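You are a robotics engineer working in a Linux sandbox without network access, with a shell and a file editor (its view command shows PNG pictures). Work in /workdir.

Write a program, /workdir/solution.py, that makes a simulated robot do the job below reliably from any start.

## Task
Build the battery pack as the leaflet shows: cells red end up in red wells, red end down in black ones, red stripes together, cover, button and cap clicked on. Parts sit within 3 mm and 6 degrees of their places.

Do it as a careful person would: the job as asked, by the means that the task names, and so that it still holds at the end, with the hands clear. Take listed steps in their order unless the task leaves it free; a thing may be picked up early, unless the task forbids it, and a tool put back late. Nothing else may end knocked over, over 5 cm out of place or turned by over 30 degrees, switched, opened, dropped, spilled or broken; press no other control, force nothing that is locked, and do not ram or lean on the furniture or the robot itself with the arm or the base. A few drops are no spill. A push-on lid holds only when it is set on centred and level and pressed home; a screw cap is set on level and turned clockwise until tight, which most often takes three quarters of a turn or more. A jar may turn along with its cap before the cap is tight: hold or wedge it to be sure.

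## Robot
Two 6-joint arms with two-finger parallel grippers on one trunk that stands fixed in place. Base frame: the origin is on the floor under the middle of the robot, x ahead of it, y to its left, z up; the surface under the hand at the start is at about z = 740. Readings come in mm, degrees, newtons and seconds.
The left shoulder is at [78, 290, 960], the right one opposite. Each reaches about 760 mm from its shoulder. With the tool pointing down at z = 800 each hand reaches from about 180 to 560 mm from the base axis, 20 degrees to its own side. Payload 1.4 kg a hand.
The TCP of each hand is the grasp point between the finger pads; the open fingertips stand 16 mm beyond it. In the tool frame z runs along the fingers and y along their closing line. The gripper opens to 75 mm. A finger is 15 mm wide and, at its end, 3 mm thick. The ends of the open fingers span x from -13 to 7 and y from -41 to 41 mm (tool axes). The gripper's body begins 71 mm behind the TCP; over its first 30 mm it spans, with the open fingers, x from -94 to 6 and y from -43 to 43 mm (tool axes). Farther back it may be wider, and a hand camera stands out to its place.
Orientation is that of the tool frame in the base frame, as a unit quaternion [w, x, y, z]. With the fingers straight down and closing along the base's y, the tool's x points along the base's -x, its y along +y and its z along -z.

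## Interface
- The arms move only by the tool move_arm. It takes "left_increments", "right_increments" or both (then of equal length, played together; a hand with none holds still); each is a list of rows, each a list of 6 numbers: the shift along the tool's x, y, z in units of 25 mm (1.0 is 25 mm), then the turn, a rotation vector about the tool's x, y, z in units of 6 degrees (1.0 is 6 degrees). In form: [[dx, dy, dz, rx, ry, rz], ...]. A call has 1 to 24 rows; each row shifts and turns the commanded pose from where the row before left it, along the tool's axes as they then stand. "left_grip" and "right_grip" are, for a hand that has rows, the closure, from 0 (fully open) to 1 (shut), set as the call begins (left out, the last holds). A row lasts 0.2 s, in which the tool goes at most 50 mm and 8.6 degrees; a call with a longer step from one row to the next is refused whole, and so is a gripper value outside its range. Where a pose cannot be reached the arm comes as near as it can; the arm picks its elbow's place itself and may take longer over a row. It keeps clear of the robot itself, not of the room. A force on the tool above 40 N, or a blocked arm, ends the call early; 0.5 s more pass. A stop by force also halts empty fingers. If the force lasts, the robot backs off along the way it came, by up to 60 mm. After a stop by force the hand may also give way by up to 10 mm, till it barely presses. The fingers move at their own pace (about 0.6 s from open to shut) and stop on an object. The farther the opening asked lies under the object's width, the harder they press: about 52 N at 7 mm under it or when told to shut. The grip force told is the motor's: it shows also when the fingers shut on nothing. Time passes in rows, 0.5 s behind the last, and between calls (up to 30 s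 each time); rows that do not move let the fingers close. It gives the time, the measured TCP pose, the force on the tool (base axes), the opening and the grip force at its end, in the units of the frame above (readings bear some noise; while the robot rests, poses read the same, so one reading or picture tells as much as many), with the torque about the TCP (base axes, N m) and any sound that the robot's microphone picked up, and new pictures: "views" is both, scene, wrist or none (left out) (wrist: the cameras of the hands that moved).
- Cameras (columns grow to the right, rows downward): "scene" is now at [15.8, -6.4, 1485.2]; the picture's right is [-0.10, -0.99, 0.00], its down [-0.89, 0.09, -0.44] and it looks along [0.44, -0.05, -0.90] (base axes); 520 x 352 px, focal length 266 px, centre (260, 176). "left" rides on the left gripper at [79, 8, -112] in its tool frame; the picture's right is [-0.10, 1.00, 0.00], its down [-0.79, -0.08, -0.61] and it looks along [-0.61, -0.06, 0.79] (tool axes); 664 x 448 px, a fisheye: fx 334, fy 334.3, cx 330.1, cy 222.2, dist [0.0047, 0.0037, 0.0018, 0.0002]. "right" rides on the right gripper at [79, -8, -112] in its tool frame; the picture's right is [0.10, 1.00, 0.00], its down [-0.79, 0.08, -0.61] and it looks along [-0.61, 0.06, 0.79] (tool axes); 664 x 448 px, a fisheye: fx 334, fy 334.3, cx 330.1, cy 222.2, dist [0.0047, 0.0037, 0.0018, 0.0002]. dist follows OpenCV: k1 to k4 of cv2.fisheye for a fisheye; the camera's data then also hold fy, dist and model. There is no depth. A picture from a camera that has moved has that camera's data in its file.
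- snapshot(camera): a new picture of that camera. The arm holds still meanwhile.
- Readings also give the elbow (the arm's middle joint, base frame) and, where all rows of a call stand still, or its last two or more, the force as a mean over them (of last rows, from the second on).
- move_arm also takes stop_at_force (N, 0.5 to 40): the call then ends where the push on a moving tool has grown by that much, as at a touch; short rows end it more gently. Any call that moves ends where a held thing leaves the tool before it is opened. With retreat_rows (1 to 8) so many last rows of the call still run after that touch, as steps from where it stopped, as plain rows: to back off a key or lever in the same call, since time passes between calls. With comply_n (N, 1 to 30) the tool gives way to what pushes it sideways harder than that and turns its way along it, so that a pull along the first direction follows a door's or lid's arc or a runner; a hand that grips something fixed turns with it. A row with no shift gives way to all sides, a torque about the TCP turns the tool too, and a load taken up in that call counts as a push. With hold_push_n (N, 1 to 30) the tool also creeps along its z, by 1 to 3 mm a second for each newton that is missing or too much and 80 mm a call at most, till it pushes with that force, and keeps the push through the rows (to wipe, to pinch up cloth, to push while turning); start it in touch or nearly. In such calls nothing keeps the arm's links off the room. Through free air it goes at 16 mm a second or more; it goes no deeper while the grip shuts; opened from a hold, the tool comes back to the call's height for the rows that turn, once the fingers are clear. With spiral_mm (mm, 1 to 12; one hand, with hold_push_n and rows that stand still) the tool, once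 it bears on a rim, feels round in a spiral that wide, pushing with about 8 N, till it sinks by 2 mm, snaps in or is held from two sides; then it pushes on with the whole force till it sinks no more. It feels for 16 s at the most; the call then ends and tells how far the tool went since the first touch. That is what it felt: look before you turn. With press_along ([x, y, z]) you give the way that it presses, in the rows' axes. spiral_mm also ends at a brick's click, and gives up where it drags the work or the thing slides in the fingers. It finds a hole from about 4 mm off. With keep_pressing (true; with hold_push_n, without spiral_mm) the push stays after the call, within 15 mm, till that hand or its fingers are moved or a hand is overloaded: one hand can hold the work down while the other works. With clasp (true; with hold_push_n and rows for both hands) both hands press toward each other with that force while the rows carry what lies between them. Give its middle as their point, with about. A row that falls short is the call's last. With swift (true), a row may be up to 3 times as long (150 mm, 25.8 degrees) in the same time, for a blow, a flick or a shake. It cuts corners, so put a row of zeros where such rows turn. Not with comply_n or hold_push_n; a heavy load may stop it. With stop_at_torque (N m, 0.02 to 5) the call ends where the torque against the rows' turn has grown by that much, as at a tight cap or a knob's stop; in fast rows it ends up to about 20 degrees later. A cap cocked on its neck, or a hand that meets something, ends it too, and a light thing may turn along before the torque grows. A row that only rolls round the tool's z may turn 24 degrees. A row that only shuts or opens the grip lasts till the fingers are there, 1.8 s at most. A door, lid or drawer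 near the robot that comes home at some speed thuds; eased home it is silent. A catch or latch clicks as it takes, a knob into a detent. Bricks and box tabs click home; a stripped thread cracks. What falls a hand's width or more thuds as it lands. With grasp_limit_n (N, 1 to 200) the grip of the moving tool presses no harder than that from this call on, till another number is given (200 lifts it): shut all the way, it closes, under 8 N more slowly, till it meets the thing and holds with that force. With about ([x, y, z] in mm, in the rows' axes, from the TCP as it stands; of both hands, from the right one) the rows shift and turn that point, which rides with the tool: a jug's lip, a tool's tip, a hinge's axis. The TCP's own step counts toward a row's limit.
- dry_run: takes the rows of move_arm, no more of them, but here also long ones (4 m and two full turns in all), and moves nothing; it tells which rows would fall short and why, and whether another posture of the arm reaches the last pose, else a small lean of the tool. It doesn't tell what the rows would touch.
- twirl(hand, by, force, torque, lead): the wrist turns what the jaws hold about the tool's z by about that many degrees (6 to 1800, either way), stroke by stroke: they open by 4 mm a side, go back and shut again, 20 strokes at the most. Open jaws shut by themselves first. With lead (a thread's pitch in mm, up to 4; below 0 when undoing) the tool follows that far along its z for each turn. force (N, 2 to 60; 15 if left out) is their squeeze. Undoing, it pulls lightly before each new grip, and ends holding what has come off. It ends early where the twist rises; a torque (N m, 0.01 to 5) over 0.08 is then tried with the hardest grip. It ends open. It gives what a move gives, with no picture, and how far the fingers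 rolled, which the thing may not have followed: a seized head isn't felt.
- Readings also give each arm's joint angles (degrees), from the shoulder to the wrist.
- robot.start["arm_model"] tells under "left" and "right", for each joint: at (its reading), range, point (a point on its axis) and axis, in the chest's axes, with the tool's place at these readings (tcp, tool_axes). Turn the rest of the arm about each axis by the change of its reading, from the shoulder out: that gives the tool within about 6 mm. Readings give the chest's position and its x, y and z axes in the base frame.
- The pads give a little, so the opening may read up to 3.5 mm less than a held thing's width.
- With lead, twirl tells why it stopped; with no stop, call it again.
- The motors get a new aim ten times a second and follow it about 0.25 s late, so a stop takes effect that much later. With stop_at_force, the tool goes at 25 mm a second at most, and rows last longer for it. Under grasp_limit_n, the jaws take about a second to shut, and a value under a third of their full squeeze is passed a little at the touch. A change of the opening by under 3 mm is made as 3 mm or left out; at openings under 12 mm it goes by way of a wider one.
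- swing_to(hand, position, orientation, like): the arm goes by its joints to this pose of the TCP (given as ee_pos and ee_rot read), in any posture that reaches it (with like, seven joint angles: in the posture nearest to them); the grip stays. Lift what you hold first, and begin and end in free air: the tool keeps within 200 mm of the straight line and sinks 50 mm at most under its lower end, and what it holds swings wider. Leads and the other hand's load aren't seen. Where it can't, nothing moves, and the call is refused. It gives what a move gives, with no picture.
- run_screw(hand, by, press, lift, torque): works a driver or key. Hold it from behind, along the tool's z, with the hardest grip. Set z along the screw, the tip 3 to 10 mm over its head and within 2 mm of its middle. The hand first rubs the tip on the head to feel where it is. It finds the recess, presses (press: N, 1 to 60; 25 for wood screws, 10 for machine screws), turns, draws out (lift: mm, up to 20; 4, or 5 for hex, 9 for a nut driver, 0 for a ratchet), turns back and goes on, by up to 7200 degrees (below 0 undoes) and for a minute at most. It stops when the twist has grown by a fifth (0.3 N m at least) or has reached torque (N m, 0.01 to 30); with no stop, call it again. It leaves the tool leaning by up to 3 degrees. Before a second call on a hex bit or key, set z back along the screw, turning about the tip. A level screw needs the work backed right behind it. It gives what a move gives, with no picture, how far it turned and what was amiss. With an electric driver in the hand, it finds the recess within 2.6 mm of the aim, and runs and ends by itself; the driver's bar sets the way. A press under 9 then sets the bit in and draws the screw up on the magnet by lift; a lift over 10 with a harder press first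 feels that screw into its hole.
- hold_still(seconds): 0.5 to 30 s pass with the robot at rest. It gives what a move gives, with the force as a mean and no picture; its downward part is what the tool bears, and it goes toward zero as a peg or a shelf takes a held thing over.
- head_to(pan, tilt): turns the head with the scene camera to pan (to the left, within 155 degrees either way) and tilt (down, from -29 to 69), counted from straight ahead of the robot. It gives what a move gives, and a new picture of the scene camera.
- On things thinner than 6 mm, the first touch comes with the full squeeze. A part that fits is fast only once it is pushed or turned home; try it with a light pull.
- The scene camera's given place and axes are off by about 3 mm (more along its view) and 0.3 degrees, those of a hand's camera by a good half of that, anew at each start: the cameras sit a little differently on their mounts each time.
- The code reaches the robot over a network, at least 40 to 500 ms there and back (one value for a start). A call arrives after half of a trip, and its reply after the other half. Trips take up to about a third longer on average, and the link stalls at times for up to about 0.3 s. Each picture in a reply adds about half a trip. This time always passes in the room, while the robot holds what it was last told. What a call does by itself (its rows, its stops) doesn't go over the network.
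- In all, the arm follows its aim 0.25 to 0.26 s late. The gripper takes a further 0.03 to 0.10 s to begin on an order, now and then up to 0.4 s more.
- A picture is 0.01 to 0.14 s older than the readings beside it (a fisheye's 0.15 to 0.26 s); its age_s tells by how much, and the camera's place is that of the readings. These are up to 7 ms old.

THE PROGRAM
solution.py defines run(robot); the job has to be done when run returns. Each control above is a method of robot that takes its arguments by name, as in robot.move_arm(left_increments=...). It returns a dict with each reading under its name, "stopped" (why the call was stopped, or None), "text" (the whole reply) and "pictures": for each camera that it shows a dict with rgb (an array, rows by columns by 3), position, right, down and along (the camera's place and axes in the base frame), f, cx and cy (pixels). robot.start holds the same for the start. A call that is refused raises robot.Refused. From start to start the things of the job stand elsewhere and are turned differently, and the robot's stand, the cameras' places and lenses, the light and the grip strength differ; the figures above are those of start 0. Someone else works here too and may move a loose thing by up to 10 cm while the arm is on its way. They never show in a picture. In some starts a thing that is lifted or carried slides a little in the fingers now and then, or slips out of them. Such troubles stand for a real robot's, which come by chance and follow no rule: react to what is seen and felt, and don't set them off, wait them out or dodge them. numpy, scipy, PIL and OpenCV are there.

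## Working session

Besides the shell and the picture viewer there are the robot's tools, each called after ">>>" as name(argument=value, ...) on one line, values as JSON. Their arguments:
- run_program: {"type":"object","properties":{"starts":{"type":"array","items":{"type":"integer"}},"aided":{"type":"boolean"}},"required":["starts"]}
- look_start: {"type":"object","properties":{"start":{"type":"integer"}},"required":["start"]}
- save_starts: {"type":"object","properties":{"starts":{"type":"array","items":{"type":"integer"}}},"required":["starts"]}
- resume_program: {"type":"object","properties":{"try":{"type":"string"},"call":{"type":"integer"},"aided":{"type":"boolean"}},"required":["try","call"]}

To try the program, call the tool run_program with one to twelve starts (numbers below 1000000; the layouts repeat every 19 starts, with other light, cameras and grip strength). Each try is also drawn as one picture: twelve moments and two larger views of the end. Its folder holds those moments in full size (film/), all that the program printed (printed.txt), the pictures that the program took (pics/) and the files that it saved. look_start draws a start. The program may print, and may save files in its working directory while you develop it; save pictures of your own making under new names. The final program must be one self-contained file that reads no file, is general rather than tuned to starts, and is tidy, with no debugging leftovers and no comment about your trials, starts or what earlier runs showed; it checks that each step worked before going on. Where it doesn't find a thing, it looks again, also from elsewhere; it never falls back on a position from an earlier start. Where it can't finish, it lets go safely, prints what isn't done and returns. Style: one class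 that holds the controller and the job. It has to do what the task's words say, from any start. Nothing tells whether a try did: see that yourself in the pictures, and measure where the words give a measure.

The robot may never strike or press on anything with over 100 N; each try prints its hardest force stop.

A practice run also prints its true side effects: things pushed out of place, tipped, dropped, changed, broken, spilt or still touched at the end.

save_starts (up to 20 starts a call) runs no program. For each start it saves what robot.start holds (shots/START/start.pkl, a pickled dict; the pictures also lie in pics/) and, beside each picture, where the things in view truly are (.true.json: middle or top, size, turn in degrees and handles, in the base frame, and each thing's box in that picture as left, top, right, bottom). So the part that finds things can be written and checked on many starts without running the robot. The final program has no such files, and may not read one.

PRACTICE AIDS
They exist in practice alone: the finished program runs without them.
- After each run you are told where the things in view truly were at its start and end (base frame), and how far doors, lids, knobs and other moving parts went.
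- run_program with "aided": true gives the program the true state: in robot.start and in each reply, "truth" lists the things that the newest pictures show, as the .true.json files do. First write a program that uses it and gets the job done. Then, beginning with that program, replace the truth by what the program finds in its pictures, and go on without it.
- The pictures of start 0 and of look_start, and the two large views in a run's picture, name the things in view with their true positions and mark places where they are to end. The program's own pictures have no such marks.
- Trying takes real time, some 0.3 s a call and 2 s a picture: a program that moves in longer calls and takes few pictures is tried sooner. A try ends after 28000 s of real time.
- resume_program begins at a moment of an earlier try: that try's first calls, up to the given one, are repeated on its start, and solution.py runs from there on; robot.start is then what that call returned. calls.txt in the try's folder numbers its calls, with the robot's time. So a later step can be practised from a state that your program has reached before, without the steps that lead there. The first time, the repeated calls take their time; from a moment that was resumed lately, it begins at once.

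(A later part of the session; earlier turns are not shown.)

```bash
cd /workdir && cat src/d_vision.py src/f_find.py
```

```text
# ---------------------------------------------------------------- pictures

def make_view(picture, camera_pose=None):
    """A picture with its lens and camera pose; x of that pose is right, y down, z ahead."""
    given = Rotation.from_matrix(np.array([picture["right"], picture["down"], picture["along"]]).T)
    given = pose(picture["position"], given.as_matrix())
    fisheye = picture.get("model") == "fisheye"
    return Record(rgb=np.asarray(picture["rgb"], np.uint8), given=given,
                  pose=given if camera_pose is None else camera_pose, gain=np.ones(3, np.float32),
                  focal=np.array([picture["f"], picture.get("fy", picture["f"])]),
                  centre=np.array([picture["cx"], picture["cy"]]) - PIXEL_OFFSET[fisheye],
                  dist=np.array(picture["dist"]) if fisheye else None, blockers=[])


PIXEL_OFFSET = {True: 0.0, False: 0.5}


def lens_factor(view, theta):
    k, t2 = view.dist, theta * theta
    return 1 + t2 * (k[0] + t2 * (k[1] + t2 * (k[2] + t2 * k[3])))


def project(view, points):
    p = (points - view.pose[:3, 3]) @ view.pose[:3, :3]
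    if view.dist is None:
        scale = 1 / np.maximum(p[..., 2], 1.0)
    else:
        r = np.hypot(p[..., 0], p[..., 1]) + 1e-9
        theta = np.arctan2(r, p[..., 2])
        scale = theta * lens_factor(view, np.minimum(theta, 1.5)) / r
    return p[..., :2] * scale[..., None] * view.focal + view.centre


def rays_through(view, pixels):
    p = (pixels - view.centre) / view.focal
    if view.dist is None:
        return unit(np.c_[p, np.ones(len(p))]) @ view.pose[:3, :3].T
    theta = r = np.hypot(p[:, 0], p[:, 1]) + 1e-9
    for _ in range(4):
        theta = r / lens_factor(view, theta)
    return np.c_[p * (np.sin(theta) / r)[:, None], np.cos(theta)] @ view.pose[:3, :3].T


def in_picture(view, pixels, border=3):
    height, width = view.rgb.shape[:2]
    inside = ((pixels > border) & (pixels < [width - 1 - border, height - 1 - border])).all(-1)
    return inside & (np.linalg.norm(pixels - view.centre, axis=-1) < 1.06 * view.focal[0]
                     if view.dist is not None else True)


def sample(image, pixels):
    """The image's values at pixels given as an array of two axes."""
    pixels = pixels.astype(np.float32)
    return cv2.remap(image, pixels[..., 0], pixels[..., 1], cv2.INTER_LINEAR, borderMode=cv2.BORDER_REPLICATE)


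def smoothed(view, sigma):
    return cv2.GaussianBlur(view.rgb.astype(np.float32), (0, 0), sigma) * view.gain


def expected_edges(view, targets, others, most=900):
    """The edges of the targets that this view should show, with the change of colour across each."""
    eye, parts = view.pose[:3, 3], []
    for index, thing in enumerate(targets):
        m = thing.model
        facing = np.einsum("nij,nj->ni", m.normals, unit(apply(inv(thing.pose), eye) - m.points)) > 0
        sharp = (m.normals[:, 0] * m.normals[:, 1]).sum(1) < 0.7
        k = np.flatnonzero((facing[:, 0] != facing[:, 1]) & (sharp | ~m.hollow) | sharp & (facing[:, 0] | m.hollow))
        parts.append((apply(thing.pose, m.points[k]), m.tangents[k] @ thing.pose[:3, :3].T, np.full(len(k), index), sharp[k]))
    points, tangents, owner, sharp = (np.concatenate(c) for c in zip(*parts))
    pixels = project(view, points)
    along = project(view, points + 0.1 * tangents) - pixels
    along_share = np.linalg.norm(along, axis=1) * np.linalg.norm(points - eye, axis=1) / (0.1 * view.focal[0])
    k = np.flatnonzero(in_picture(view, pixels) & (along_share > 0.2))
    if len(k) > 3 * most:
        k = np.sort(np.random.default_rng(0).choice(k, 3 * most, replace=False))
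    points, pixels, owner, sharp, across = points[k], pixels[k], owner[k], sharp[k], unit(along[k])[:, ::-1] * [1, -1]
    things = [*targets, *others, *view.blockers]
    offsets = np.array([-1.5, -0.1, 0.1, 1.5])[:, None, None]
    hit = cast(things, eye, rays_through(view, (pixels + offsets * across).reshape(-1, 2)), len(targets))
    depth, met, colour = hit.depth.reshape(4, -1), hit.thing.reshape(4, -1), hit.colour.reshape(4, -1, 3)
    gap = depth - np.linalg.norm(points - eye, axis=1)
    own = ((met[1:3] == owner) & (abs(gap[1:3]) < np.where(sharp, 1, 5) + depth[1:3].clip(0, 2000) / 250)).any(0)
    free = ((met == owner) | (gap > -4)).all(0)
    change, shiny = colour[3] - colour[0], hit.shiny.reshape(4, -1)[[0, 3]].any(0)
    contrast = np.linalg.norm(change, axis=1) / (np.linalg.norm(colour[3] + colour[0], axis=1) / 2 + 60)
    is_edge = np.linalg.norm(colour[2] - colour[1], axis=1) > 0.4 * np.linalg.norm(change, axis=1)
    k = np.flatnonzero(own & free & is_edge & (contrast > 0.09))
    return Record(points=points[k], pixels=pixels[k], across=across[k], change=unit(change[k]), shiny=shiny[k],
                  contrast=contrast[k], view=view)


def edge_motion(edges, pivot):
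    """How the edges' pixels move with a twist of their things about the pivot."""
    view, arm = edges.view, edges.points - pivot
    by_shift = np.stack([project(view, edges.points + 0.01 * e) - edges.pixels for e in np.eye(3)], -1) / 0.01
    return np.concatenate([by_shift, np.radians(np.cross(arm[:, None], by_shift))], -1)


def edge_strength(edges, slope, brightness):
    """How well colour slopes, one row for each edge point, agree with the expected change."""
    size = np.linalg.norm(slope, axis=-1)
    agreed = np.maximum(np.einsum("nkc,nc->nk", slope, edges.change), 0.25 * size)
    return np.where(edges.shiny[:, None], size, agreed) / (brightness + 60)


def edge_candidates(edges, reach):
    """The three likeliest places of each edge point along its normal: offsets and weights."""
    steps = np.arange(-reach - 1, reach + 1.1, 0.5)
    image, along = smoothed(edges.view, 0.6), edges.across[:, None, ::-1] * [1, -1]
    line = edges.pixels[:, None] + steps[:, None] * edges.across[:, None]
    profile = sum(sample(image, line + s * along) for s in (-1, 0, 1)) / 3
    slope = (profile[:, 3:] - profile[:, :-3]) / 1.5
    score = edge_strength(edges, slope, np.linalg.norm(profile[:, 3:] + profile[:, :-3], axis=-1) / 2)
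    raw = np.linalg.norm(slope, axis=-1)
    raw = np.where(edges.shiny[:, None], raw, np.maximum(np.einsum("nkc,nc->nk", slope, edges.change), 0.25 * raw))
    before, here, after = raw[:, :-2], raw[:, 1:-1], raw[:, 2:]
    peak = np.where((here > before) & (here >= after), score[:, 1:-1], 0)
    fine = 0.25 * (before - after) / np.minimum(before - 2 * here + after, -1e-6)
    best = np.argsort(-peak, 1)[:, :3]
    offset = np.take_along_axis(steps[2:-3] + 0.25 + fine, best, 1)
    strength = np.take_along_axis(peak, best, 1)
    usual = 0.012 + 0.06 * np.minimum(edges.contrast, 1)[:, None]
    return offset, strength ** 2 / (strength ** 2 + usual ** 2)


def rough_twist(all_edges, motions, centre, cov, rounds=4, count=700):
    """The twist, drawn from the given spread, that lays most edges on slopes of their pictures."""
    rng, root = np.random.default_rng(0), np.linalg.cholesky(cov + 1e-9 * np.eye(6))
    best, width = np.zeros(6), 1.0
    wobble = np.sqrt(np.mean(np.concatenate([((m @ root) ** 2).sum((1, 2)) for m in motions])))
    for _ in range(rounds):
        draws = best + width * rng.standard_normal((count, 6)) * (np.arange(count) > 0)[:, None]
        score = -0.01 * (draws ** 2).sum(1) * sum(min(len(m), 250) for m in motions) / 6
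        sigma = float(np.clip(wobble * width / 6, 1.0, 4.0))
        for edges, motion in zip(all_edges, motions):
            k = np.unique(np.linspace(0, len(motion) - 1, 250).astype(int))
            image = smoothed(edges.view, sigma)
            at = edges.pixels[k, None] + np.einsum("nij,kj->nki", motion[k], centre + draws @ root.T)
            a, b = (sample(image, at + s * sigma * edges.across[k, None]) for s in (-1, 1))
            strength = edge_strength(Record(change=edges.change[k], shiny=edges.shiny[k]), b - a,
                                     np.linalg.norm(a + b, axis=-1) / 2)
            score += (strength / (strength + 0.04 + 0.25 * edges.contrast[k, None])).sum(0)
        best, width = draws[score.argmax()], width * 0.45
    return centre + root @ best


def fit_twist(find_edges, start, cov, sign=1, search=False, reaches=(5, 3)):
    """Refines a pose by edges. find_edges(pose) lists the edges expected in each view at that pose.

    sign is 1 for the pose of a thing and -1 for that of the camera. The result tells the pose, what the
    edges alone know of it (information), its covariance and the share of edge points that were met.
    """
    T, prior = start, np.linalg.inv(cov)
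    fit = Record(pose=T, information=np.zeros((6, 6)), cov=cov, support=0.0, count=0)
    for reach in ((None,) if search else ()) + tuple(reaches):
        all_edges = [e for e in find_edges(T) if len(e.points) > 2]
        if not all_edges:
            return fit
        motions = [sign * edge_motion(e, T[:3, 3]) for e in all_edges]
        home = twist_between(T, start)
        if reach is None:
            T = moved(T, rough_twist(all_edges, motions, home, cov))
            continue
        J = np.concatenate([np.einsum("nij,ni->nj", m, e.across) for e, m in zip(all_edges, motions)])
        offset, weight = (np.concatenate(c) for c in zip(*[edge_candidates(e, reach) for e in all_edges]))
        trust = np.concatenate([np.full(len(m), min(1, 60 / len(m)) / 0.5 ** 2) for m in motions])
        step = np.zeros(6)
        for sigma in np.geomspace(reach / 1.6, 0.7, 8):
            share = weight * np.exp(-0.5 * ((offset - (J @ step)[:, None]) / sigma) ** 2)
            total = share.sum(1)
            share = share / (total + 0.05)[:, None] * weight * trust[:, None]
            information = (J * share.sum(1)[:, None]).T @ J
            step = np.linalg.solve(information + prior, J.T @ (share * offset).sum(1) + prior @ home)
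        T = moved(T, step)
        met = (weight * (abs(offset - (J @ step)[:, None]) < 1.2)).max(1)
        fit = Record(pose=T, information=information, cov=np.linalg.inv(information + prior),
                     support=float(met.mean()), count=len(met))
    return fit


def fit_things(things, views, others, cov, search=False, reaches=(5, 3)):
    """The pose of a thing, and of any that move with it, from views whose cameras are known."""
    middle = things[0].pose @ pose(things[0].model.middle)

    def find_edges(T):
        trial = [thing(t.model, T @ inv(middle) @ t.pose) for t in things]
        return [expected_edges(v, trial, others) for v in views]

    fit = fit_twist(find_edges, middle, cov, 1, search, reaches)
    fit.pose = fit.pose @ pose(-things[0].model.middle)
    return fit


def from_elsewhere(view, T):
    """The view with another guess of its camera's pose. What blocks the view rides with the camera."""
    blockers = [thing(b.model, T @ inv(view.pose) @ b.pose) for b in view.blockers]
    return Record(**{**vars(view), "pose": T, "blockers": blockers})


def fit_camera(view, marks, others, cov, search=False, reaches=(5, 3)):
    """The pose of a camera from things whose poses are known."""
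    return fit_twist(lambda T: [expected_edges(from_elsewhere(view, T), marks, others)], view.pose, cov, -1, search, reaches)


# ---------------------------------------------------------------- finding things

def find_bench(view, board_z):
    """The bench's frame, which lies in the nest, from a picture of the head camera."""
    pixel = 4.0
    xs, ys = np.arange(-50, 950, pixel), np.arange(-850, 850, pixel)
    plane = np.stack([*np.meshgrid(xs, ys, indexing="ij"), np.full((len(xs), len(ys)), board_z)], -1)

    def detail(image):
        image = np.log(image.astype(np.float32) + 20)
        return np.tanh(4 * (cv2.GaussianBlur(image, (0, 0), 1) - cv2.GaussianBlur(image, (0, 0), 6)))

    seen = detail(sample(smoothed(view, 0.6), project(view, plane)))
    around = np.stack([*np.meshgrid(np.arange(-260, 261, pixel), np.arange(-460, 461, pixel), indexing="ij")], -1)
    rays = unit(np.c_[around.reshape(-1, 2), np.full(around[..., 0].size, -3000.0)])
    fits = []
    for yaw in range(-105, -74, 5):
        things = [thing(shape, turn("z", yaw)) for shape in (GROUND, BENCH, TRAY)]
        drawn = detail(cast(things, 3000 * UP, rays).colour.reshape(*around.shape[:2], 3))
        _, score, _, (column, row) = cv2.minMaxLoc(cv2.matchTemplate(seen, drawn, cv2.TM_CCOEFF_NORMED))
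        fits.append((score, shift(xs[row] + 260, ys[column] + 460, board_z) @ turn("z", yaw)))
    T = max(fits, key=lambda fit: fit[0])[1]
    return fit_things([thing(BENCH, T), thing(TRAY, T)], [view], [thing(GROUND, T)], spread(8, 8, 3, 0.01, 0.01, 2), True)


def find_leaflet(view, bench):
    """The leaflet stands on the table behind the board."""
    fits = [fit_things([thing(LEAFLET, bench @ shift(x, 185, -BOARD_HEIGHT + 4) @ turn("z", 90))], [view],
                       [thing(GROUND, bench)], spread(20, 25, 1, 0.5, 0.5, 5), True) for x in range(-120, 121, 60)]
    return max(fits, key=lambda fit: fit.support)


def find_camera(view, marks, others, cov):
    """A camera's pose from things whose poses are known; while the arm is little known, the search starts from many guesses."""
    doubt = np.sqrt(np.trace(cov[3:, 3:]))
    if doubt < 1.5:
        fit = fit_camera(view, marks, others, cov, doubt > 0.6)
        if fit.support > 0.68:
            return fit
        wider = fit_camera(view, marks, others, cov + spread(2, 2, 2, 0.5, 0.5, 0.5), True, (8, 5, 3))
        return wider if wider.support > fit.support + 0.05 else fit
    guess, fits = view.pose, []
    for twist in np.random.default_rng(0).multivariate_normal(np.zeros(6), cov, 40) * (np.arange(40) > 0)[:, None]:
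        fits.append(fit_camera(from_elsewhere(view, moved(guess, twist)), marks, others, cov, True, (8, 5, 3)))
        if len(fits) > 2 and max(fit.support for fit in fits) > 0.75:
            break
    return max(fits, key=lambda fit: fit.support)


def balance(view, things):
    """Sets a view's gain so that the board, or else the table, shows its usual colour."""
    height, width = view.rgb.shape[:2]
    pixels = np.stack(np.meshgrid(np.arange(8, width, 16), np.arange(8, height, 16)), -1).reshape(-1, 2)
    pixels = pixels[in_picture(view, pixels)]
    hit = cast([*things, *view.blockers], view.pose[:3, 3], rays_through(view, pixels))
    for colour in (BOARD, TABLE):
        on_it = pixels[(abs(hit.colour - colour) < 1).all(1) & (hit.depth < 900)]
        if len(on_it) > 25:
            seen = np.percentile(view.rgb[on_it[:, 1], on_it[:, 0]], 60, axis=0)
            view.gain = (np.array(colour) / np.maximum(seen, 10)).astype(np.float32)
            return


# ---------------------------------------------------------------- finding loose parts

UNLIKE = 5.0  # the most that a pixel can differ from a tone
TABLE_TOP = np.stack(np.meshgrid(np.arange(-530, 641, 5), np.arange(-230, 251, 5)), -1)  # in the bench's frame


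def tone(rgb):
    """A colour as two hues and a brightness, each in units of its usual scatter."""
    r, g, b = np.moveaxis(np.log(np.asarray(rgb, np.float32) + 12), -1, 0)
    return np.stack([(r - g) / 0.1, (g - b) / 0.15, g / 0.45], -1)


def mismatch(seen, expected, shiny=False):
    """How unlike two tones are, with allowance for glare."""
    change, to_white = seen - expected, tone((255, 255, 250)) - expected
    glare = np.clip((change * to_white).sum(-1) / (to_white ** 2).sum(-1), 0, np.where(shiny, np.float32(1), np.float32(0.3)))
    return np.minimum(0.5 * ((change - glare[..., None] * to_white) ** 2).sum(-1) + 2.5 * glare, UNLIKE)


def presence(part, view, others):
    """The share of a part's pixels that look more like it than like what is behind it; nan if too little shows."""
    corners = project(view, apply(part.pose, part.model.corners))
    pixels = np.stack(np.meshgrid(*np.linspace(corners.min(0), corners.max(0), 30).T), -1).reshape(-1, 2)
    pixels = pixels[in_picture(view, pixels)]
    rays, rest = rays_through(view, pixels), [*others, *view.blockers]
    there, gone = (cast(things, view.pose[:3, 3], rays) for things in ([part, *rest], rest))
    seen = tone(smoothed(view, 0.6)[tuple(pixels.round().astype(int).T[::-1])])
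    unlike_it, unlike_behind = (mismatch(seen, tone(hit.colour), hit.shiny) for hit in (there, gone))
    may_glare = there.shiny & (unlike_behind <= unlike_it) & (unlike_it < 3.5)
    telling = (there.thing == 0) & (mismatch(tone(there.colour), tone(gone.colour)) > 1.2) & ~may_glare
    return np.mean((unlike_it < unlike_behind)[telling]) if telling.sum() > 60 else np.nan


def level_at(bench, points):
    """The height of the board or the table under points."""
    on_board = (abs(apply(inv(bench), points)[..., :2] - BOARD_MIDDLE) < np.divide(BOARD_SIZE, 2)).all(-1)
    return bench[2, 3] - BOARD_HEIGHT * ~on_board


def settled(poses, size, bench):
    """Level boxes of this size, let down onto the board, the table, or the board's edge."""
    local = apply(inv(bench), poses[:, :3, 3])[:, :2] - BOARD_MIDDLE
    beyond = (local - local.clip(-np.divide(BOARD_SIZE, 2), np.divide(BOARD_SIZE, 2))) @ bench[:3, :2].T
    half = abs(np.einsum("ni,nij->nj", unit(beyond), poses[:, :3, :3])) @ size / 2
    slope = np.where(length(beyond) < half, np.minimum(BOARD_HEIGHT / (length(beyond) + half + 1e-6), 0.6), 0)
    drop = level_at(bench, poses[:, :3, 3]) + half * slope + size[2] / 2 - poses[:, 2, 3]
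    return moved(poses, np.c_[drop[:, None] * UP, np.cross(UP, unit(beyond)) * np.degrees(np.arcsin(slope))[:, None]])


def unexplained(view, known):
    """A half-size picture: its tones, how ill the known things explain them, and how far off those things are."""
    seen = tone(smoothed(view, 0.8)[::2, ::2])
    pixels = np.stack(np.meshgrid(np.arange(0, view.rgb.shape[1], 4), np.arange(0, view.rgb.shape[0], 4)), -1)
    things = [*known, *view.blockers]
    hit = cast(things, view.pose[:3, 3], rays_through(view, pixels.reshape(-1, 2)))
    motley = np.array([t.model in (LEAFLET, SURROUNDINGS, STAND, TRUNK, PALM) for t in things] + [True])[hit.thing]
    maps = np.c_[tone(hit.colour), hit.shiny, motley, hit.depth.clip(0, 3000)].reshape(*pixels.shape[:2], 6)
    maps = np.pad(maps.repeat(2, 0).repeat(2, 1), ((2, 2), (2, 2), (0, 0)), "edge").astype(np.float32)
    height, width = seen.shape[:2]
    near = [maps[i:i + height, j:j + width] for i, j in ((2, 2), (1, 1), (1, 4), (4, 1), (4, 4))]
    misfit = np.min([np.minimum(mismatch(seen, m[..., :3], m[..., 3] > 0), UNLIKE - 4.2 * m[..., 4]) for m in near], 0)
    misfit = np.minimum(misfit, mismatch(seen, tone(TEAL)) + 1)
    depth = np.where(in_picture(view, np.indices((height, width)).transpose(1, 2, 0)[..., ::-1] * 2), near[0][..., 5], 0)
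    return Record(view=view, image=np.dstack([seen, misfit]).astype(np.float32), depth=depth.astype(np.float32))


def read_off(evidence, points):
    """The tone and the misfit at points, given in two axes, and whether each point is in sight."""
    pixels = project(evidence.view, points) / 2
    values = sample(evidence.image, pixels)
    return values[..., :3], values[..., 3], length(points - evidence.view.pose[:3, 3]) < sample(evidence.depth, pixels) + 7


def skin(shape, rest):
    """Points all over a part that rests this way round, with their outward directions and tones."""
    low, high = apply(rest, shape.corners).min(0), apply(rest, shape.corners).max(0)
    rest, size = pose(-(low + high) / 2) @ rest, high - low
    filled = Record(**{**vars(shape), "solids": [Record(**{**vars(s), "holes": ()}) for s in shape.solids]})
    step, columns = np.sqrt((size[0] * size[1] + 2 * size[2] * size[:2].sum()) / 150), []
    for normal in np.vstack([np.eye(3), -np.eye(3)[:2]]):
        counts = np.where(normal == 0, np.ceil(size / step), 1).astype(int)
        grid = (np.indices(counts).reshape(3, -1).T + 0.5) / counts * size - size / 2
        rays = unit(grid - 3000 * normal)
        outer, inner = (cast([thing(m, rest)], 3000 * normal, rays) for m in (filled, shape))
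        k = np.flatnonzero(inner.thing == 0)
        area = np.prod((size / counts)[normal == 0])
        columns.append((3000 * normal + rays[k] * outer.depth[k, None], np.tile(area * normal, (len(k), 1)),
                        tone(inner.colour[k]), inner.shiny[k]))
    points, normals, tones, shiny = (np.concatenate(c) for c in zip(*columns))
    alike, share, main = mismatch(tones[:, None], tones) < 0.7, length(normals) * (0.4 + (normals[:, 2] > 0)), []
    share /= share.sum()
    while (alike @ share).max() > 0.15:
        main.append((alike @ share).argmax())
        share[alike[main[-1]]] = 0
    return Record(rest=rest, size=size, points=points, normals=normals, tones=tones, shiny=shiny, main=main)


def colour_gain(surface, poses, evidences):
    """By how much a part at each of the poses would explain the pictures better, and the area of it in sight."""
    points, gain, area = apply(poses, surface.points), 0, 0
    for evidence in evidences:
        seen, misfit, in_sight = read_off(evidence, points)
        toward = unit(apply(inv(poses), evidence.view.pose[:3, 3]))
        weight = np.maximum(toward @ surface.normals.T, 0) * in_sight / len(evidences)
        gain += (weight * np.clip(misfit - mismatch(seen, surface.tones, surface.shiny), -3, 3)).sum(1)
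        area += weight.sum(1)
    return gain, area


def likely_spots(surfaces, evidences, bench, count):
    """Where on the table top the pictures show a part's colours."""
    floor = apply(bench, np.dstack([TABLE_TOP, np.zeros(TABLE_TOP.shape[:2])]))
    floor[..., 2], best = level_at(bench, floor), -np.inf
    for surface in surfaces[::2]:
        total, weight = 0, 0.3
        for evidence in evidences:
            points = floor + UP * (surface.size[2] / 2 + surface.points[:, 2].mean())
            seen, misfit, in_sight = read_off(evidence, points)
            share = in_sight * (300 / length(points - evidence.view.pose[:3, 3])).clip(0, 1) ** 4
            fit = np.min([mismatch(seen, surface.tones[k], surface.shiny[k]) for k in surface.main], 0)
            total, weight = total + share * np.clip(misfit - fit, -2, 3), weight + share
        best = np.maximum(best, cv2.GaussianBlur(total / weight, (0, 0), surface.size[:2].min() / 20))
    spots = []
    while len(spots) < count and best.max() > 0.25:
        spots.append(floor[np.unravel_index(best.argmax(), best.shape)])
        best[length((floor - spots[-1])[..., :2]) < max(17, 0.55 * surfaces[0].size[:2].max())] = 0
    return spots


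def colour_pose(surface, spot, evidences, bench, count=120):
    """The pose near a spot at which a part's colours best explain the pictures: first at rest, then free."""
    rng, reach = np.random.default_rng(0), 0.2 * surface.size[:2].max()
    best = pose(spot) @ turn("z", np.arange(0, 360, 15))
    for shrink, free in ((1, 0), (0.7, 0), (0.5, 0), (0.3, 0), (0.3, 1), (0.2, 0.7), (0.13, 0.45), (0.08, 0.3), (0.05, 0.2)):
        twists = rng.standard_normal((count, 6)) * [reach * shrink, reach * shrink, 4 * free, 9 * free, 9 * free, 20 * shrink]
        poses = moved(best[np.arange(count) % len(best)], twists)
        poses[::4] = poses[::4] @ turn("z", 90 * rng.integers(1, 4, count // 4))
        if not free:
            poses = settled(pose(poses[:, :3, 3]) @ turn("z", heading(poses[:, :3, 0])), surface.size, bench)
        poses = np.vstack([poses, best[:3]]) if shrink < 1 else poses
        gain, area = colour_gain(surface, poses, evidences)
        order = np.argsort(-gain * (0.97 + 0.03 * (poses[:, 2, 2] > 0.9999)))[:int(3 + 12 * shrink)]
        best = poses[order]
    return Record(pose=best[0] @ surface.rest, gain=gain[order[0]], area=area[order[0]])


def nearest_evidence(evidences, point, count=5):
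    """The pictures that show a point from nearest by."""
    around = point + np.array([[(0, 0, 0), (15, 0, 0), (-15, 0, 0), (0, 15, 0), (0, -15, 0)]])
    showing = [e for e in evidences if read_off(e, around)[2].mean() > 0.5]
    return sorted(showing, key=lambda e: length(e.view.pose[:3, 3] - point))[:count]


def overlap(a, b):
    """Whether two things would have to share room."""
    return any(distance_to(apply(s.pose, 0.7 * s.model.points[::3] + 0.3 * s.model.middle), [t], 5).min() < -1
               or length(apply(s.pose, s.model.middle) - apply(t.pose, t.model.middle)) < 12 for s, t in ((a, b), (b, a)))


def resting_pose(shape, T, views, known, bench):
    """A loose part's pose by its edges. It lies level on the board or the table unless they clearly say otherwise."""
    free = fit_things([thing(shape, T)], views, known, spread(3, 3, 3, 5, 5, 5), True, (4, 3))
    middle, axes = apply(free.pose, shape.middle), np.vstack([free.pose[:3, :3].T, -free.pose[:3, :3].T])
    top = axes[axes[:, 2].argmax()]
    T = moved(free.pose @ pose(shape.middle), np.r_[0, 0, 0, unit(np.cross(top, UP)) * angle_between(top, UP)]) @ pose(-shape.middle)
    T[2, 3] += level_at(bench, middle) - apply(T, shape.corners)[:, 2].min()
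    level = fit_things([thing(shape, T)], views, known, spread(2, 2, 0.4, 0.1, 0.1, 4), True, (4, 3))
    return level if level.support > free.support - 0.04 and angle_between(top, UP) < 8 or level.support > free.support else free


def find_parts(wanted, views, known, bench, any_rest=False):
    """Looks for parts all over the table top. wanted lists one model for each part."""
    evidences, guesses, found = [unexplained(view, known) for view in views], [], []
    for shape in {id(shape): shape for shape in wanted}.values():
        surfaces = [skin(shape, rest) for rest in shape.rests + shape.odd_rests * any_rest]
        for spot in likely_spots(surfaces, evidences, bench, sum(w is shape for w in wanted) + 4):
            near = nearest_evidence(evidences, spot + UP * shape.high[2] * 0.7)
            guesses += [Record(shape=shape, views=[e.view for e in near], **vars(colour_pose(surface, spot, near, bench)))
                        for surface in surfaces if near]
    for guess in sorted(guesses, key=lambda guess: -guess.gain):
        part = thing(guess.shape, guess.pose)
        missing = sum(w is guess.shape for w in wanted) - sum(t.model is guess.shape for t in found)
        if missing and guess.gain > 0.4 * guess.area and not any(overlap(part, t) for t in found):
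            fit = max((resting_pose(guess.shape, guess.pose @ T, guess.views[:4], known + found, bench)
                       for T in guess.shape.lookalikes), key=lambda fit: fit.support)
            if fit.support > 0.56:
                found.append(thing(guess.shape, fit.pose))
    return found


def ribbing(button, view, others):
    """How strongly ribs show along the button's top, in percent of its brightness; nan unless the view looks across them."""
    face, across = button.pose @ shift(z=BUTTON.high[2]), np.arange(-7, 7.1, 0.25)
    points, eye = apply(face, np.stack(np.meshgrid(across, np.arange(-8.0, 9), 0), -1)[:, :, 0]), view.pose[:3, 3]
    hidden = cast([button, *others, *view.blockers], eye, unit(points[::4].reshape(-1, 3) - eye)).thing != 0
    clear = np.convolve(np.pad(hidden.reshape(-1, len(across)).any(0), 5, constant_values=True), np.ones(11), "valid") == 0
    pixels, toward = project(view, points), unit(apply(inv(face), eye))
    if toward[2] < 0.35 or abs(toward[0]) < 0.55 or clear.sum() < 26 or not in_picture(view, pixels).all():
        return np.nan
    profile = np.log(sample(view.rgb[..., :2].sum(-1, np.float32), pixels) + 20).mean(0)
    phase = 2 * np.pi * across / RIB_PITCH
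    terms = np.c_[np.sin(phase), np.cos(phase), np.vander(across, clear.sum() // 11)]
    return 100 * length(np.linalg.lstsq(terms[clear], profile[clear], rcond=None)[0][:2])
```

```bash
cd /workdir && cat dev/log.py dev/res.py dev/full.py; ls dev runs | head -80; ls runs/022*
```

```text
# ======== development harness ========
import pickle as _pk, time as _tm, traceback as _tb, io as _io, glob as _gl, os as _os
np.set_printoptions(suppress=True,precision=1,linewidth=220)
_MODELS={k:v for k,v in list(globals().items()) if isinstance(v,Record) and hasattr(v,'solids')}
_MODELS.update({'F%d'%k:v for k,v in FINGERS.items()}); _MODELS['TRAY_SEAT']=TRAY_SEAT
_MODELS.update({'S%d'%k:v for k,v in enumerate(SEATS)})
_NAME={id(v):k for k,v in _MODELS.items()}
class _P(_pk.Pickler):
    def persistent_id(s,o): return _NAME.get(id(o)) if isinstance(o,Record) else None
    def reducer_override(s,o): return (__import__('types').SimpleNamespace,(),vars(o)) if isinstance(o,Record) else NotImplemented
class _U(_pk.Unpickler):
    def persistent_load(s,k): return _MODELS[k]
    def find_class(s,m,n): return Record if n=='SimpleNamespace' else super().find_class(m,n)
def _dump(o,f,mode='wb'):
    with open(f,mode) as h: _P(h).dump(o)
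class _Robot:
    def __init__(s,r,n=0): s.r,s.n,s.start,s.Refused,s.last,s.truth=r,n,r.start,r.Refused,r.start,{}
    def __getattr__(s,name):
        def f(**k):
            out=getattr(s.r,name)(**k); s.n+=1
            if 'clock' in out: s.last=out
            if out.get('stopped'): _log('STOPPED',name,out['stopped'],'|',repr(out['text'][:200]))
            if out.get('heard'): _log('SOUND',out['heard'])
            if 'truth' in out: s.truth=out['truth']
            return out
        return f
_LOG=None; _R=None
def _log(*a):
    print('%d %.0fs'%(_R.n,_R.last['clock']),*a,file=_LOG,flush=True)
def _instrument(b):
    G=globals(); fits=[]; last=[None]; pres=[np.nan]
    def wrap(name,after=None,before=None):
        if not hasattr(b,name): return
        f=getattr(b,name)
        def g(*a,**k):
            c=before(*a,**k) if before else None
            r=f(*a,**k)
            if after: after(r,c,*a,**k)
            return r
        setattr(b,name,g)
    def spy(name,then):
        f=G[name]
        def g(*a,**k):
            r=f(*a,**k); then(r,*a); return r
        G[name]=g
    spy('find_camera',lambda r,*a:fits.append(r)); spy('fit_things',lambda r,*a:last.__setitem__(0,r)); spy('presence',lambda r,*a:pres.__setitem__(0,r))
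    def said(s,*a): Exception.__init__(s,*a); _log('SETBACK',*a)
    Setback.__init__=said; Stuck.__init__=said
    def snap(view,tag,things):
        _dump(dict(n=view.n,hand=view.hand,tag=tag,view=Record(**{**vars(view),'rgb':int(view.rgb[::7,::7].sum())}),things=[thing(t.model,t.pose) for t in things],truth=_R.truth),'looks.pkl','ab')
    def look_after(v,c,hand):
        v.n,v.hand=_R.n,hand; arm=b.arms[hand]; f=fits[-1]; msg=''
        if arm.held: msg='held %.2f %s%s'%(last[0].support,twist_between(inv(arm.held.grasp.held),arm.held.in_tool),' SLID' if arm.held.gripped is arm.held.in_tool else '')
        _log('  look',hand[0],'%.2f/%d'%(f.support,f.count),'jump',twist_between(c[0],b.tool(hand))[:3],msg); snap(v,'look',b.things())
    look=b.look
    def guarded(hand):
        pic=b.reading['pictures'].get(hand); T=b.tool(hand); held=b.arms[hand].held
        try: return look(hand)
        except Setback:
            if pic:
                v=make_view(pic,T@b.arms[hand].mount); v.n,v.hand,v.blockers,v.gain=_R.n,hand,hand_things(T,b.opening(hand))+[thing(held.model,T@held.in_tool)],b.arms[hand].gain; snap(v,'lost',b.things())
            raise
    b.look=guarded
    wrap('look',look_after,lambda hand:(b.tool(hand),_tm.process_time()))
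    def refit_after(r,c,part,views,cov,*a):
        view=views[-1]
        _log('  refit',_NAME[id(part.model)],'%.2f/%d/%.2f'%(last[0].support,last[0].count,pres[0]),twist_between(c@pose(part.model.middle),last[0].pose@pose(part.model.middle)),'' if r else 'NOT SHOWN')
        snap(view,'refit',b.things(part)+[thing(part.model,last[0].pose)])
    wrap('refit',refit_after,lambda part,*a:part.pose)
    def force(hand): return np.array(b.reading[hand+'_ft_force']).round().astype(int)
    wrap('glide',lambda r,c,hand,*tools,**k:_log('  glide miss',twist_between(tools[-1],b.tool(hand))[:3],'F',force(hand)))
    wrap('push',lambda r,c,hand,f,*a,**k:_log('  push %.0f N moved'%length(f).max(),twist_between(c,b.tool(hand)),'F',force(hand)) if length(f).max()>0 else None,lambda hand,*a,**k:b.tool(hand))
    def lower_after(r,c,hand,seat,*a):
        T=b.tool(hand)@b.arms[hand].held.in_tool; _log(' lower',r,'height %.1f'%b.height_over(hand,seat),'off',apply(inv(b.pack[0].pose),apply(T,seat.part.middle))[:2]-apply(seat.place,seat.part.middle)[:2])
    wrap('lower',lower_after)
    def play_after(r,c,commands,*a,**k):
        for h,q in commands.items(): _dump(dict(n=_R.n,hand=h,q0=c[h],rows=q,q1=b.joints(h),held=b.arms[h].held is not None),'plays.pkl','ab')
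    wrap('play',play_after,lambda commands,*a,**k:{h:b.joints(h) for h in commands})
    wrap('set_jaws',lambda r,c,hand,o:_log('  jaws %.1f -> %.1f, %.0f N'%(o,b.reading[hand+'_width'],b.reading[hand+'_finger_force'])))
    wrap('travel',lambda r,c,hand,*a,**k:_log('  TRAVEL FAILED',hand) if not r else None)
    wrap('take',None,lambda part,m:_log('TAKE',part.model.name,m.hand,'grasp',part.model.grasps.index(m.grasp),'w',m.grasp.width,'skew',m.skew,'seats',m.seats,'cost %.1f'%m.cost,apply(inv(b.bench.pose),part.pose[:3,3])))
    wrap('set_down',None,lambda hand,left:_log('SET DOWN',apply(inv(b.bench.pose),left[:3,3]),left[2,:3]))
    spy('ribbing',lambda r,*a:_log('   ribs %.1f'%r) if r==r else None)
    wrap('find_top',lambda r,c,part:_log('TOP',part.pose[:3,2]))
    wrap('drag',None,lambda c,m:_log('DRAG',m.hand,m.way,'cost %.1f'%m.cost))
    wrap('press_on',None,lambda part:_log('PRESS ON'))
    def sits_after(r,c,part,view):
        m=pose(part.model.middle); _log(' sits',r,twist_between(b.place_of(part.seat)@part.way_round@m,part.pose@m),'pack',np.array([presence(t,view,b.things(t)) for t in b.pack])*100//1)
    wrap('sits',sits_after)
    wrap('insert',None,lambda seat,m:_log('INSERT',SEATS.index(seat)))
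    wrap('search',lambda r,c,*a:_log('search: missing',[m.name for m in b.missing()],'cpu %.0f'%(_tm.process_time()-c)),lambda *a:_tm.process_time())
    def save(seat):
        _dump(dict(n=_R.n,**{k:v for k,v in vars(b).items() if not callable(v) and k not in ('robot','reading')}),'state%d.pkl'%SEATS.index(seat))
        _log('== seat',SEATS.index(seat),seat.part.name)
    wrap('install',None,save)
def _begin(robot,state=None):
    global _LOG,_R
    _LOG=open('log.txt','w'); S=_U(open(state,'rb')).load() if state else None
    _R=_Robot(robot,S.pop('n') if S else 0)
    if S:
        b=PackBuilder.__new__(PackBuilder); b.robot,b.reading=_R,robot.start; b.unclicked=None; vars(b).update(S); [vars(a).setdefault('bias',np.zeros(3)) for a in b.arms.values()]
    else: b=PackBuilder(_R)
    _instrument(b); return b
def _report(b):
    _log('END with',len(b.pack)-1,'parts, cpu %.0f'%_tm.process_time()); print('END with',len(b.pack)-1)
def run(robot):
    b=_begin(robot,_STATE)
    try:
        try:
            for seat in SEATS[len(b.pack)-1:_UPTO]: b.install(seat)
        except Stuck as e: print('Stuck',e)
        finally: b.withdraw()
    except Exception: _log(_tb.format_exc()); print(_tb.format_exc()[-600:])
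    _report(b)
def run(robot):
    b=_begin(robot)
    try: b.build()
    except Exception: _log(_tb.format_exc()); print(_tb.format_exc()[-600:])
    _report(b)
dev:
dither.py
first.py
full.py
log.py
res.py
snap.py
survey.py

runs:
002_start1
003_start10
004_start12
004_start5
005_start8
006_start8
007_start8
008_start1
008_start10
008_start2
009_start0
009_start1
009_start2
009_start3
009_start4
009_start5
009_start6
009_start7
009_start8
009_start9
010_start10
010_start11
010_start12
010_start13
010_start14
010_start15
010_start16
010_start17
010_start18
011_start0
012_start0
013_start0
014_start0
014_start1
014_start10
014_start4
015_start0
015_start2
015_start3
015_start5
016_start1
016_start11
016_start13
016_start14
016_start18
016_start2
016_start3
016_start6
016_start8
016_start9
017_start19
017_start20
017_start23
017_start24
017_start26
017_start29
017_start30
017_start31
017_start34
017_start35
017_start36
017_start37
018_start20
019_start24
020_start24
021_start20
022_start20
calls.txt
film
film.png
log.txt
looks.pkl
pics
plays.pkl
printed.txt
solution.py
state0.pkl
```

```bash
cd /workdir && cat rv.py dg.py pt.py; cat dev/snap.py | head -40; cat body3.py
```

```text
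# viewing a run's looks: rv.py RUN n[:model][,scale] ...
from lib import *
exec(open('/workdir/dev/log.py').read())
from PIL import Image
def stream(f):
    out=[]
    with open(f,'rb') as h:
        while True:
            try: out.append(_U(h).load())
            except EOFError: return out
def rundir(r): return glob.glob(f'/workdir/runs/{r}*' if '_' not in r else f'/workdir/runs/{r.split("_")[0].zfill(3)}_start{r.split("_")[1]}')[0]
def state(r,k): return _U(open(rundir(r)+'/state%d.pkl'%k,'rb')).load()
def looks(r):
    d=rundir(r); L={}
    for l in stream(d+'/looks.pkl'): L[l['n']]=l
    return d,L
def get(d,L,n):
    l=L[n]; v=l['view']; files=[f for f in sorted(glob.glob(d+'/pics/*.png'),key=lambda f:int(f.split('/')[-1].split('_')[0])) if 'scene' not in f and '/000_' not in f]; k=sorted(L).index(n)
    if isinstance(v.rgb,np.ndarray): return Record(**vars(v)),l['things']
    for f in files[k:]+files[:k][::-1]:
        rgb=np.array(Image.open(f).convert('RGB'))
        if v.rgb is None or int(rgb[::7,::7].sum())==v.rgb: v.rgb=rgb; return Record(**vars(v)),l['things']
if __name__=='__main__':
    d,L=looks(sys.argv[1]); ims=[]; sc=float(_os.environ.get('SC',2.2)); size=(int(_os.environ.get('W',620)),int(_os.environ.get('H',500)))
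    for a in sys.argv[2:]:
        n=int(a.rstrip('r')); v,things=get(d,L,n); hand=v.blockers[:3]; held=v.blockers[3:]; v.blockers=hand
        parts=held+[t for t in things if hasattr(t.model,'name') or t.model is TRAY]
        tool=hand[2].pose; at=apply(tool,(0,0,float(_os.environ.get('Z',35))))
        ims.append(overlay(v,[] if a.endswith('r') else parts,[t for t in things if t not in parts],sc=sc,size=size if sc>1 else None,at=at,lab=a))
    tile(ims,min(len(ims),int(_os.environ.get('C',3))))
from rv import *
for r in sys.argv[1:]:
    S=state(r,0); c=[t for t in S['loose'] if t.model is CRADLE][0]; things=[t for t in S['furniture']+S['pack']+S['loose'] if t is not c]+[S['fixtures']]
    cal={h:a.calibration for h,a in S['arms'].items()}; st=SEATS[0]; goal=Record(pose=S['pack'][0].pose@st.place,rise=st.rise); t0=time.time()
    m=plan_moves(c,goal,things,S['bench'].pose,cal,[]); print(r,'direct',m and ['%s %d w%.0f %.1f'%(x.hand,CRADLE.grasps.index(x.grasp),x.grasp.width,x.cost) for x in m])
    pm=plan_moves
    def plan_moves(p,*a):
        m=pm(p,*a); print('  ',(p.pose-c.pose)[:2,3],m and ['%s %d w%.0f %.1f'%(x.hand,CRADLE.grasps.index(x.grasp),x.grasp.width,x.cost) for x in m]); return m
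    plan_drag.__globals__['plan_moves']=plan_moves
    d=plan_drag(c,goal,things,S['bench'].pose,cal,[]); print(d and (d.hand,d.way,d.cost,d.tool[:3,:3].round(2).tolist(),joints_for(d.hand,d.tool)),time.time()-t0)
    plan_drag.__globals__['plan_moves']=plan_moves=pm
from fv import *
if __name__=='__main__':
  for s in map(int,sys.argv[1:]):
    D=survey_data(s); loose=found(s); b=D['bench']; fur=furn(D)+[thing(FIXTURES,b),thing(TRUNK,np.eye(4))]; pack=[]; cal={h:D['arms'][h][0] for h in HANDS}; out=[]; t0=time.time(); tm=0
    for st in SEATS:
        T=b@st.place; c=[t for t in loose if t.model is st.part]
        part=min(c,key=lambda t:angle_between(t.pose[:3,2],T[:3,2])//45*1000+length(t.pose[:3,3]-T[:3,3]))
        t1=time.time(); loose.remove(part)
        plan=plan_moves(part,Record(pose=shift(z=st.drop)@T,rise=st.rise-st.drop),fur+pack+loose,b,cal,[]); tm=max(tm,time.time()-t1)
        pack.append(thing(st.part,T))
        def d(m):
            a,z=(angle_between(stages(m.grasp,P)[0][:3,2],-UP) for P in (m.taken,m.left))
            return m.hand[0]+('%.0f'%z if abs(a-z)<5 else '%.0f>%.0f'%(a,z))+('w%.0f'%m.grasp.width if st.part in (COVER,CRADLE,CARRIER) and m.grasp.width not in (48,47.6,57) else '')+('s%d'%m.skew if m.skew else '')
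        out.append((st.part.name[:3]+':' if st.part is not CELL else '')+('NONE' if plan is None else '+'.join(map(d,plan))+('(%.0f)'%plan[0].cost if plan[0].cost>7 else '')))
    print(s,'%.0fs max %.1f'%(time.time()-t0,tm),' '.join(out),flush=True)
def run(robot):
    b=_begin(robot); T=open('texts.txt','w')
    try:
        b.find_furniture()
        rng=np.random.default_rng(int(abs(robot.start['left_ee_pos'][0])*10)); out=[]
        for i in range(130):
            hand=HANDS[i%2]; s=SIDE[hand]
            while True:
                p=np.array([rng.uniform(300,380),s*rng.uniform(-180,520),rng.uniform(750,900)])
                out_h=heading(p-np.multiply(SHOULDER,(1,s,1)))
                A=pose(p)@turn('z',out_h+rng.uniform(-100,100))@turn('y',-rng.uniform(-35,55))@turn('x',rng.normal()*10)@POINTING_DOWN
                way=unit(np.array([-1,rng.normal()*.3,0])); poses=pose(np.outer(np.arange(22)*11,way))@A
                if (range_left(joints_for(hand,poses[:14]))>1).all(): break
            q0,q1=b.joints(hand),joints_for(hand,A); mid=tool_at(hand,np.array([q0+(0,25,-25,0,0,0),(q0+q1)/2+(0,0,-15,0,0,0)]))
            seq=[b.arms[hand].command,*mid,*poses]
            rows=[(twist_between(np.eye(4),inv(a)@c)/np.repeat([25,6],3)).tolist() for a,c in zip(seq,seq[1:])]
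            try: r=robot.dry_run(**{hand+'_increments':rows}); txt=r['text']
            except robot.Refused as e: txt='REFUSED %s'%e
            out.append((hand,np.array(seq[1:]),txt))
        _pk.dump(out,open('dry.pkl','wb'))
        b.search_everywhere(); b.focus=b.bench.pose[:3,3]
        push=b.push
        def slow(hand,forces,look=False):
            if length(forces).max()<29: return push(hand,forces,look)
            q=b.joints(hand); frames=joint_frames(hand,q); T0=b.tool(hand)
            for F in (6,12,18,24,30,34,3):
                f=-np.outer([F]*3,UP) if F>3 else -np.outer([25,15,3],UP)
                b.play({hand:q+np.degrees(torques(hand,frames,apply(frames[-1],PADS),f)/STIFFNESS)},look=True)
                r=b.reading; print(_R.n,F,r['text'],file=T,flush=True); b.look(hand)
                _log('   press',F,'F',r[hand+'_ft_force'],twist_between(T0,b.tool(hand)),[k for k in r if 'left' not in k and 'right' not in k])
                if r['stopped']: break
            b.play({hand:q[None]},look=True)
        b.push=slow
        for seat in SEATS[16:]: b.install(seat)
    except Exception: _log(_tb.format_exc()); print(_tb.format_exc()[-300:])
    _report(b)
from body import *
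from scipy.optimize import least_squares
np.set_printoptions(threshold=100000)
def boxd(p,lo,hi):
    d=np.maximum(lo-p,p-hi); return length(np.maximum(d,0))+np.minimum(d.max(-1),0)
TB=tool_at('left',B); TF=tool_at('left',FREE)
# symmetric pairs of balls
S0=np.array([(90,0,-121,30),(4,40,15,18),(-8,40,15,18),(0,50,-50,20),(-25,45,-12,20),(-85,45,-75,20),(-50,60,-60,20),(-44,0,-140,55)],float)
n=len(S0)
def gaps(x,T):
    S=x[:4*n].reshape(n,4); Z0,W,cx,cr,cz=x[4*n:]; out=[]
    for s in (1,-1):
        Q=S[:,:3]*(1,s,1); Q[0,1]=S[0,1]
        P=apply(T,Q)
        a=boxd(P,np.array([-300,-W,0]),np.array([150,W,Z0]))
        b=np.maximum(length(P[...,:2]-(cx,300))-cr,P[...,2]-cz)
        out.append(np.stack([a,b],1)-S[:,3])
    return np.minimum(*out)
x0=np.r_[S0.ravel(),850,420,60,50,1050]
def res(x):
    return np.r_[gaps(x,TB).min((1,2)),1*np.minimum(gaps(x,TF[::2]).min((1,2)),0),(x-x0)/30]
r=least_squares(res,x0,loss='cauchy',f_scale=2); x=r.x
print(x[:4*n].reshape(n,4),x[4*n:]); g=gaps(x,TB); d=g.min((1,2))
print(np.percentile(d,[0,1,5,25,50,75,90,95,100]),np.percentile(gaps(x,TF).min((1,2)),[0,.1,1]))
print(np.bincount(g.reshape(len(g),-1).argmin(1),minlength=2*n).reshape(2,n))
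k=np.argsort(d); k=k[abs(d[k])>7]
print(np.c_[d,g.reshape(len(g),-1).argmin(1),TB[:,:3,3],TB[:,:3,2]*100,TB[:,:3,0]*100,apply(TB,(86,0,-121))][k].round().astype(int))
```

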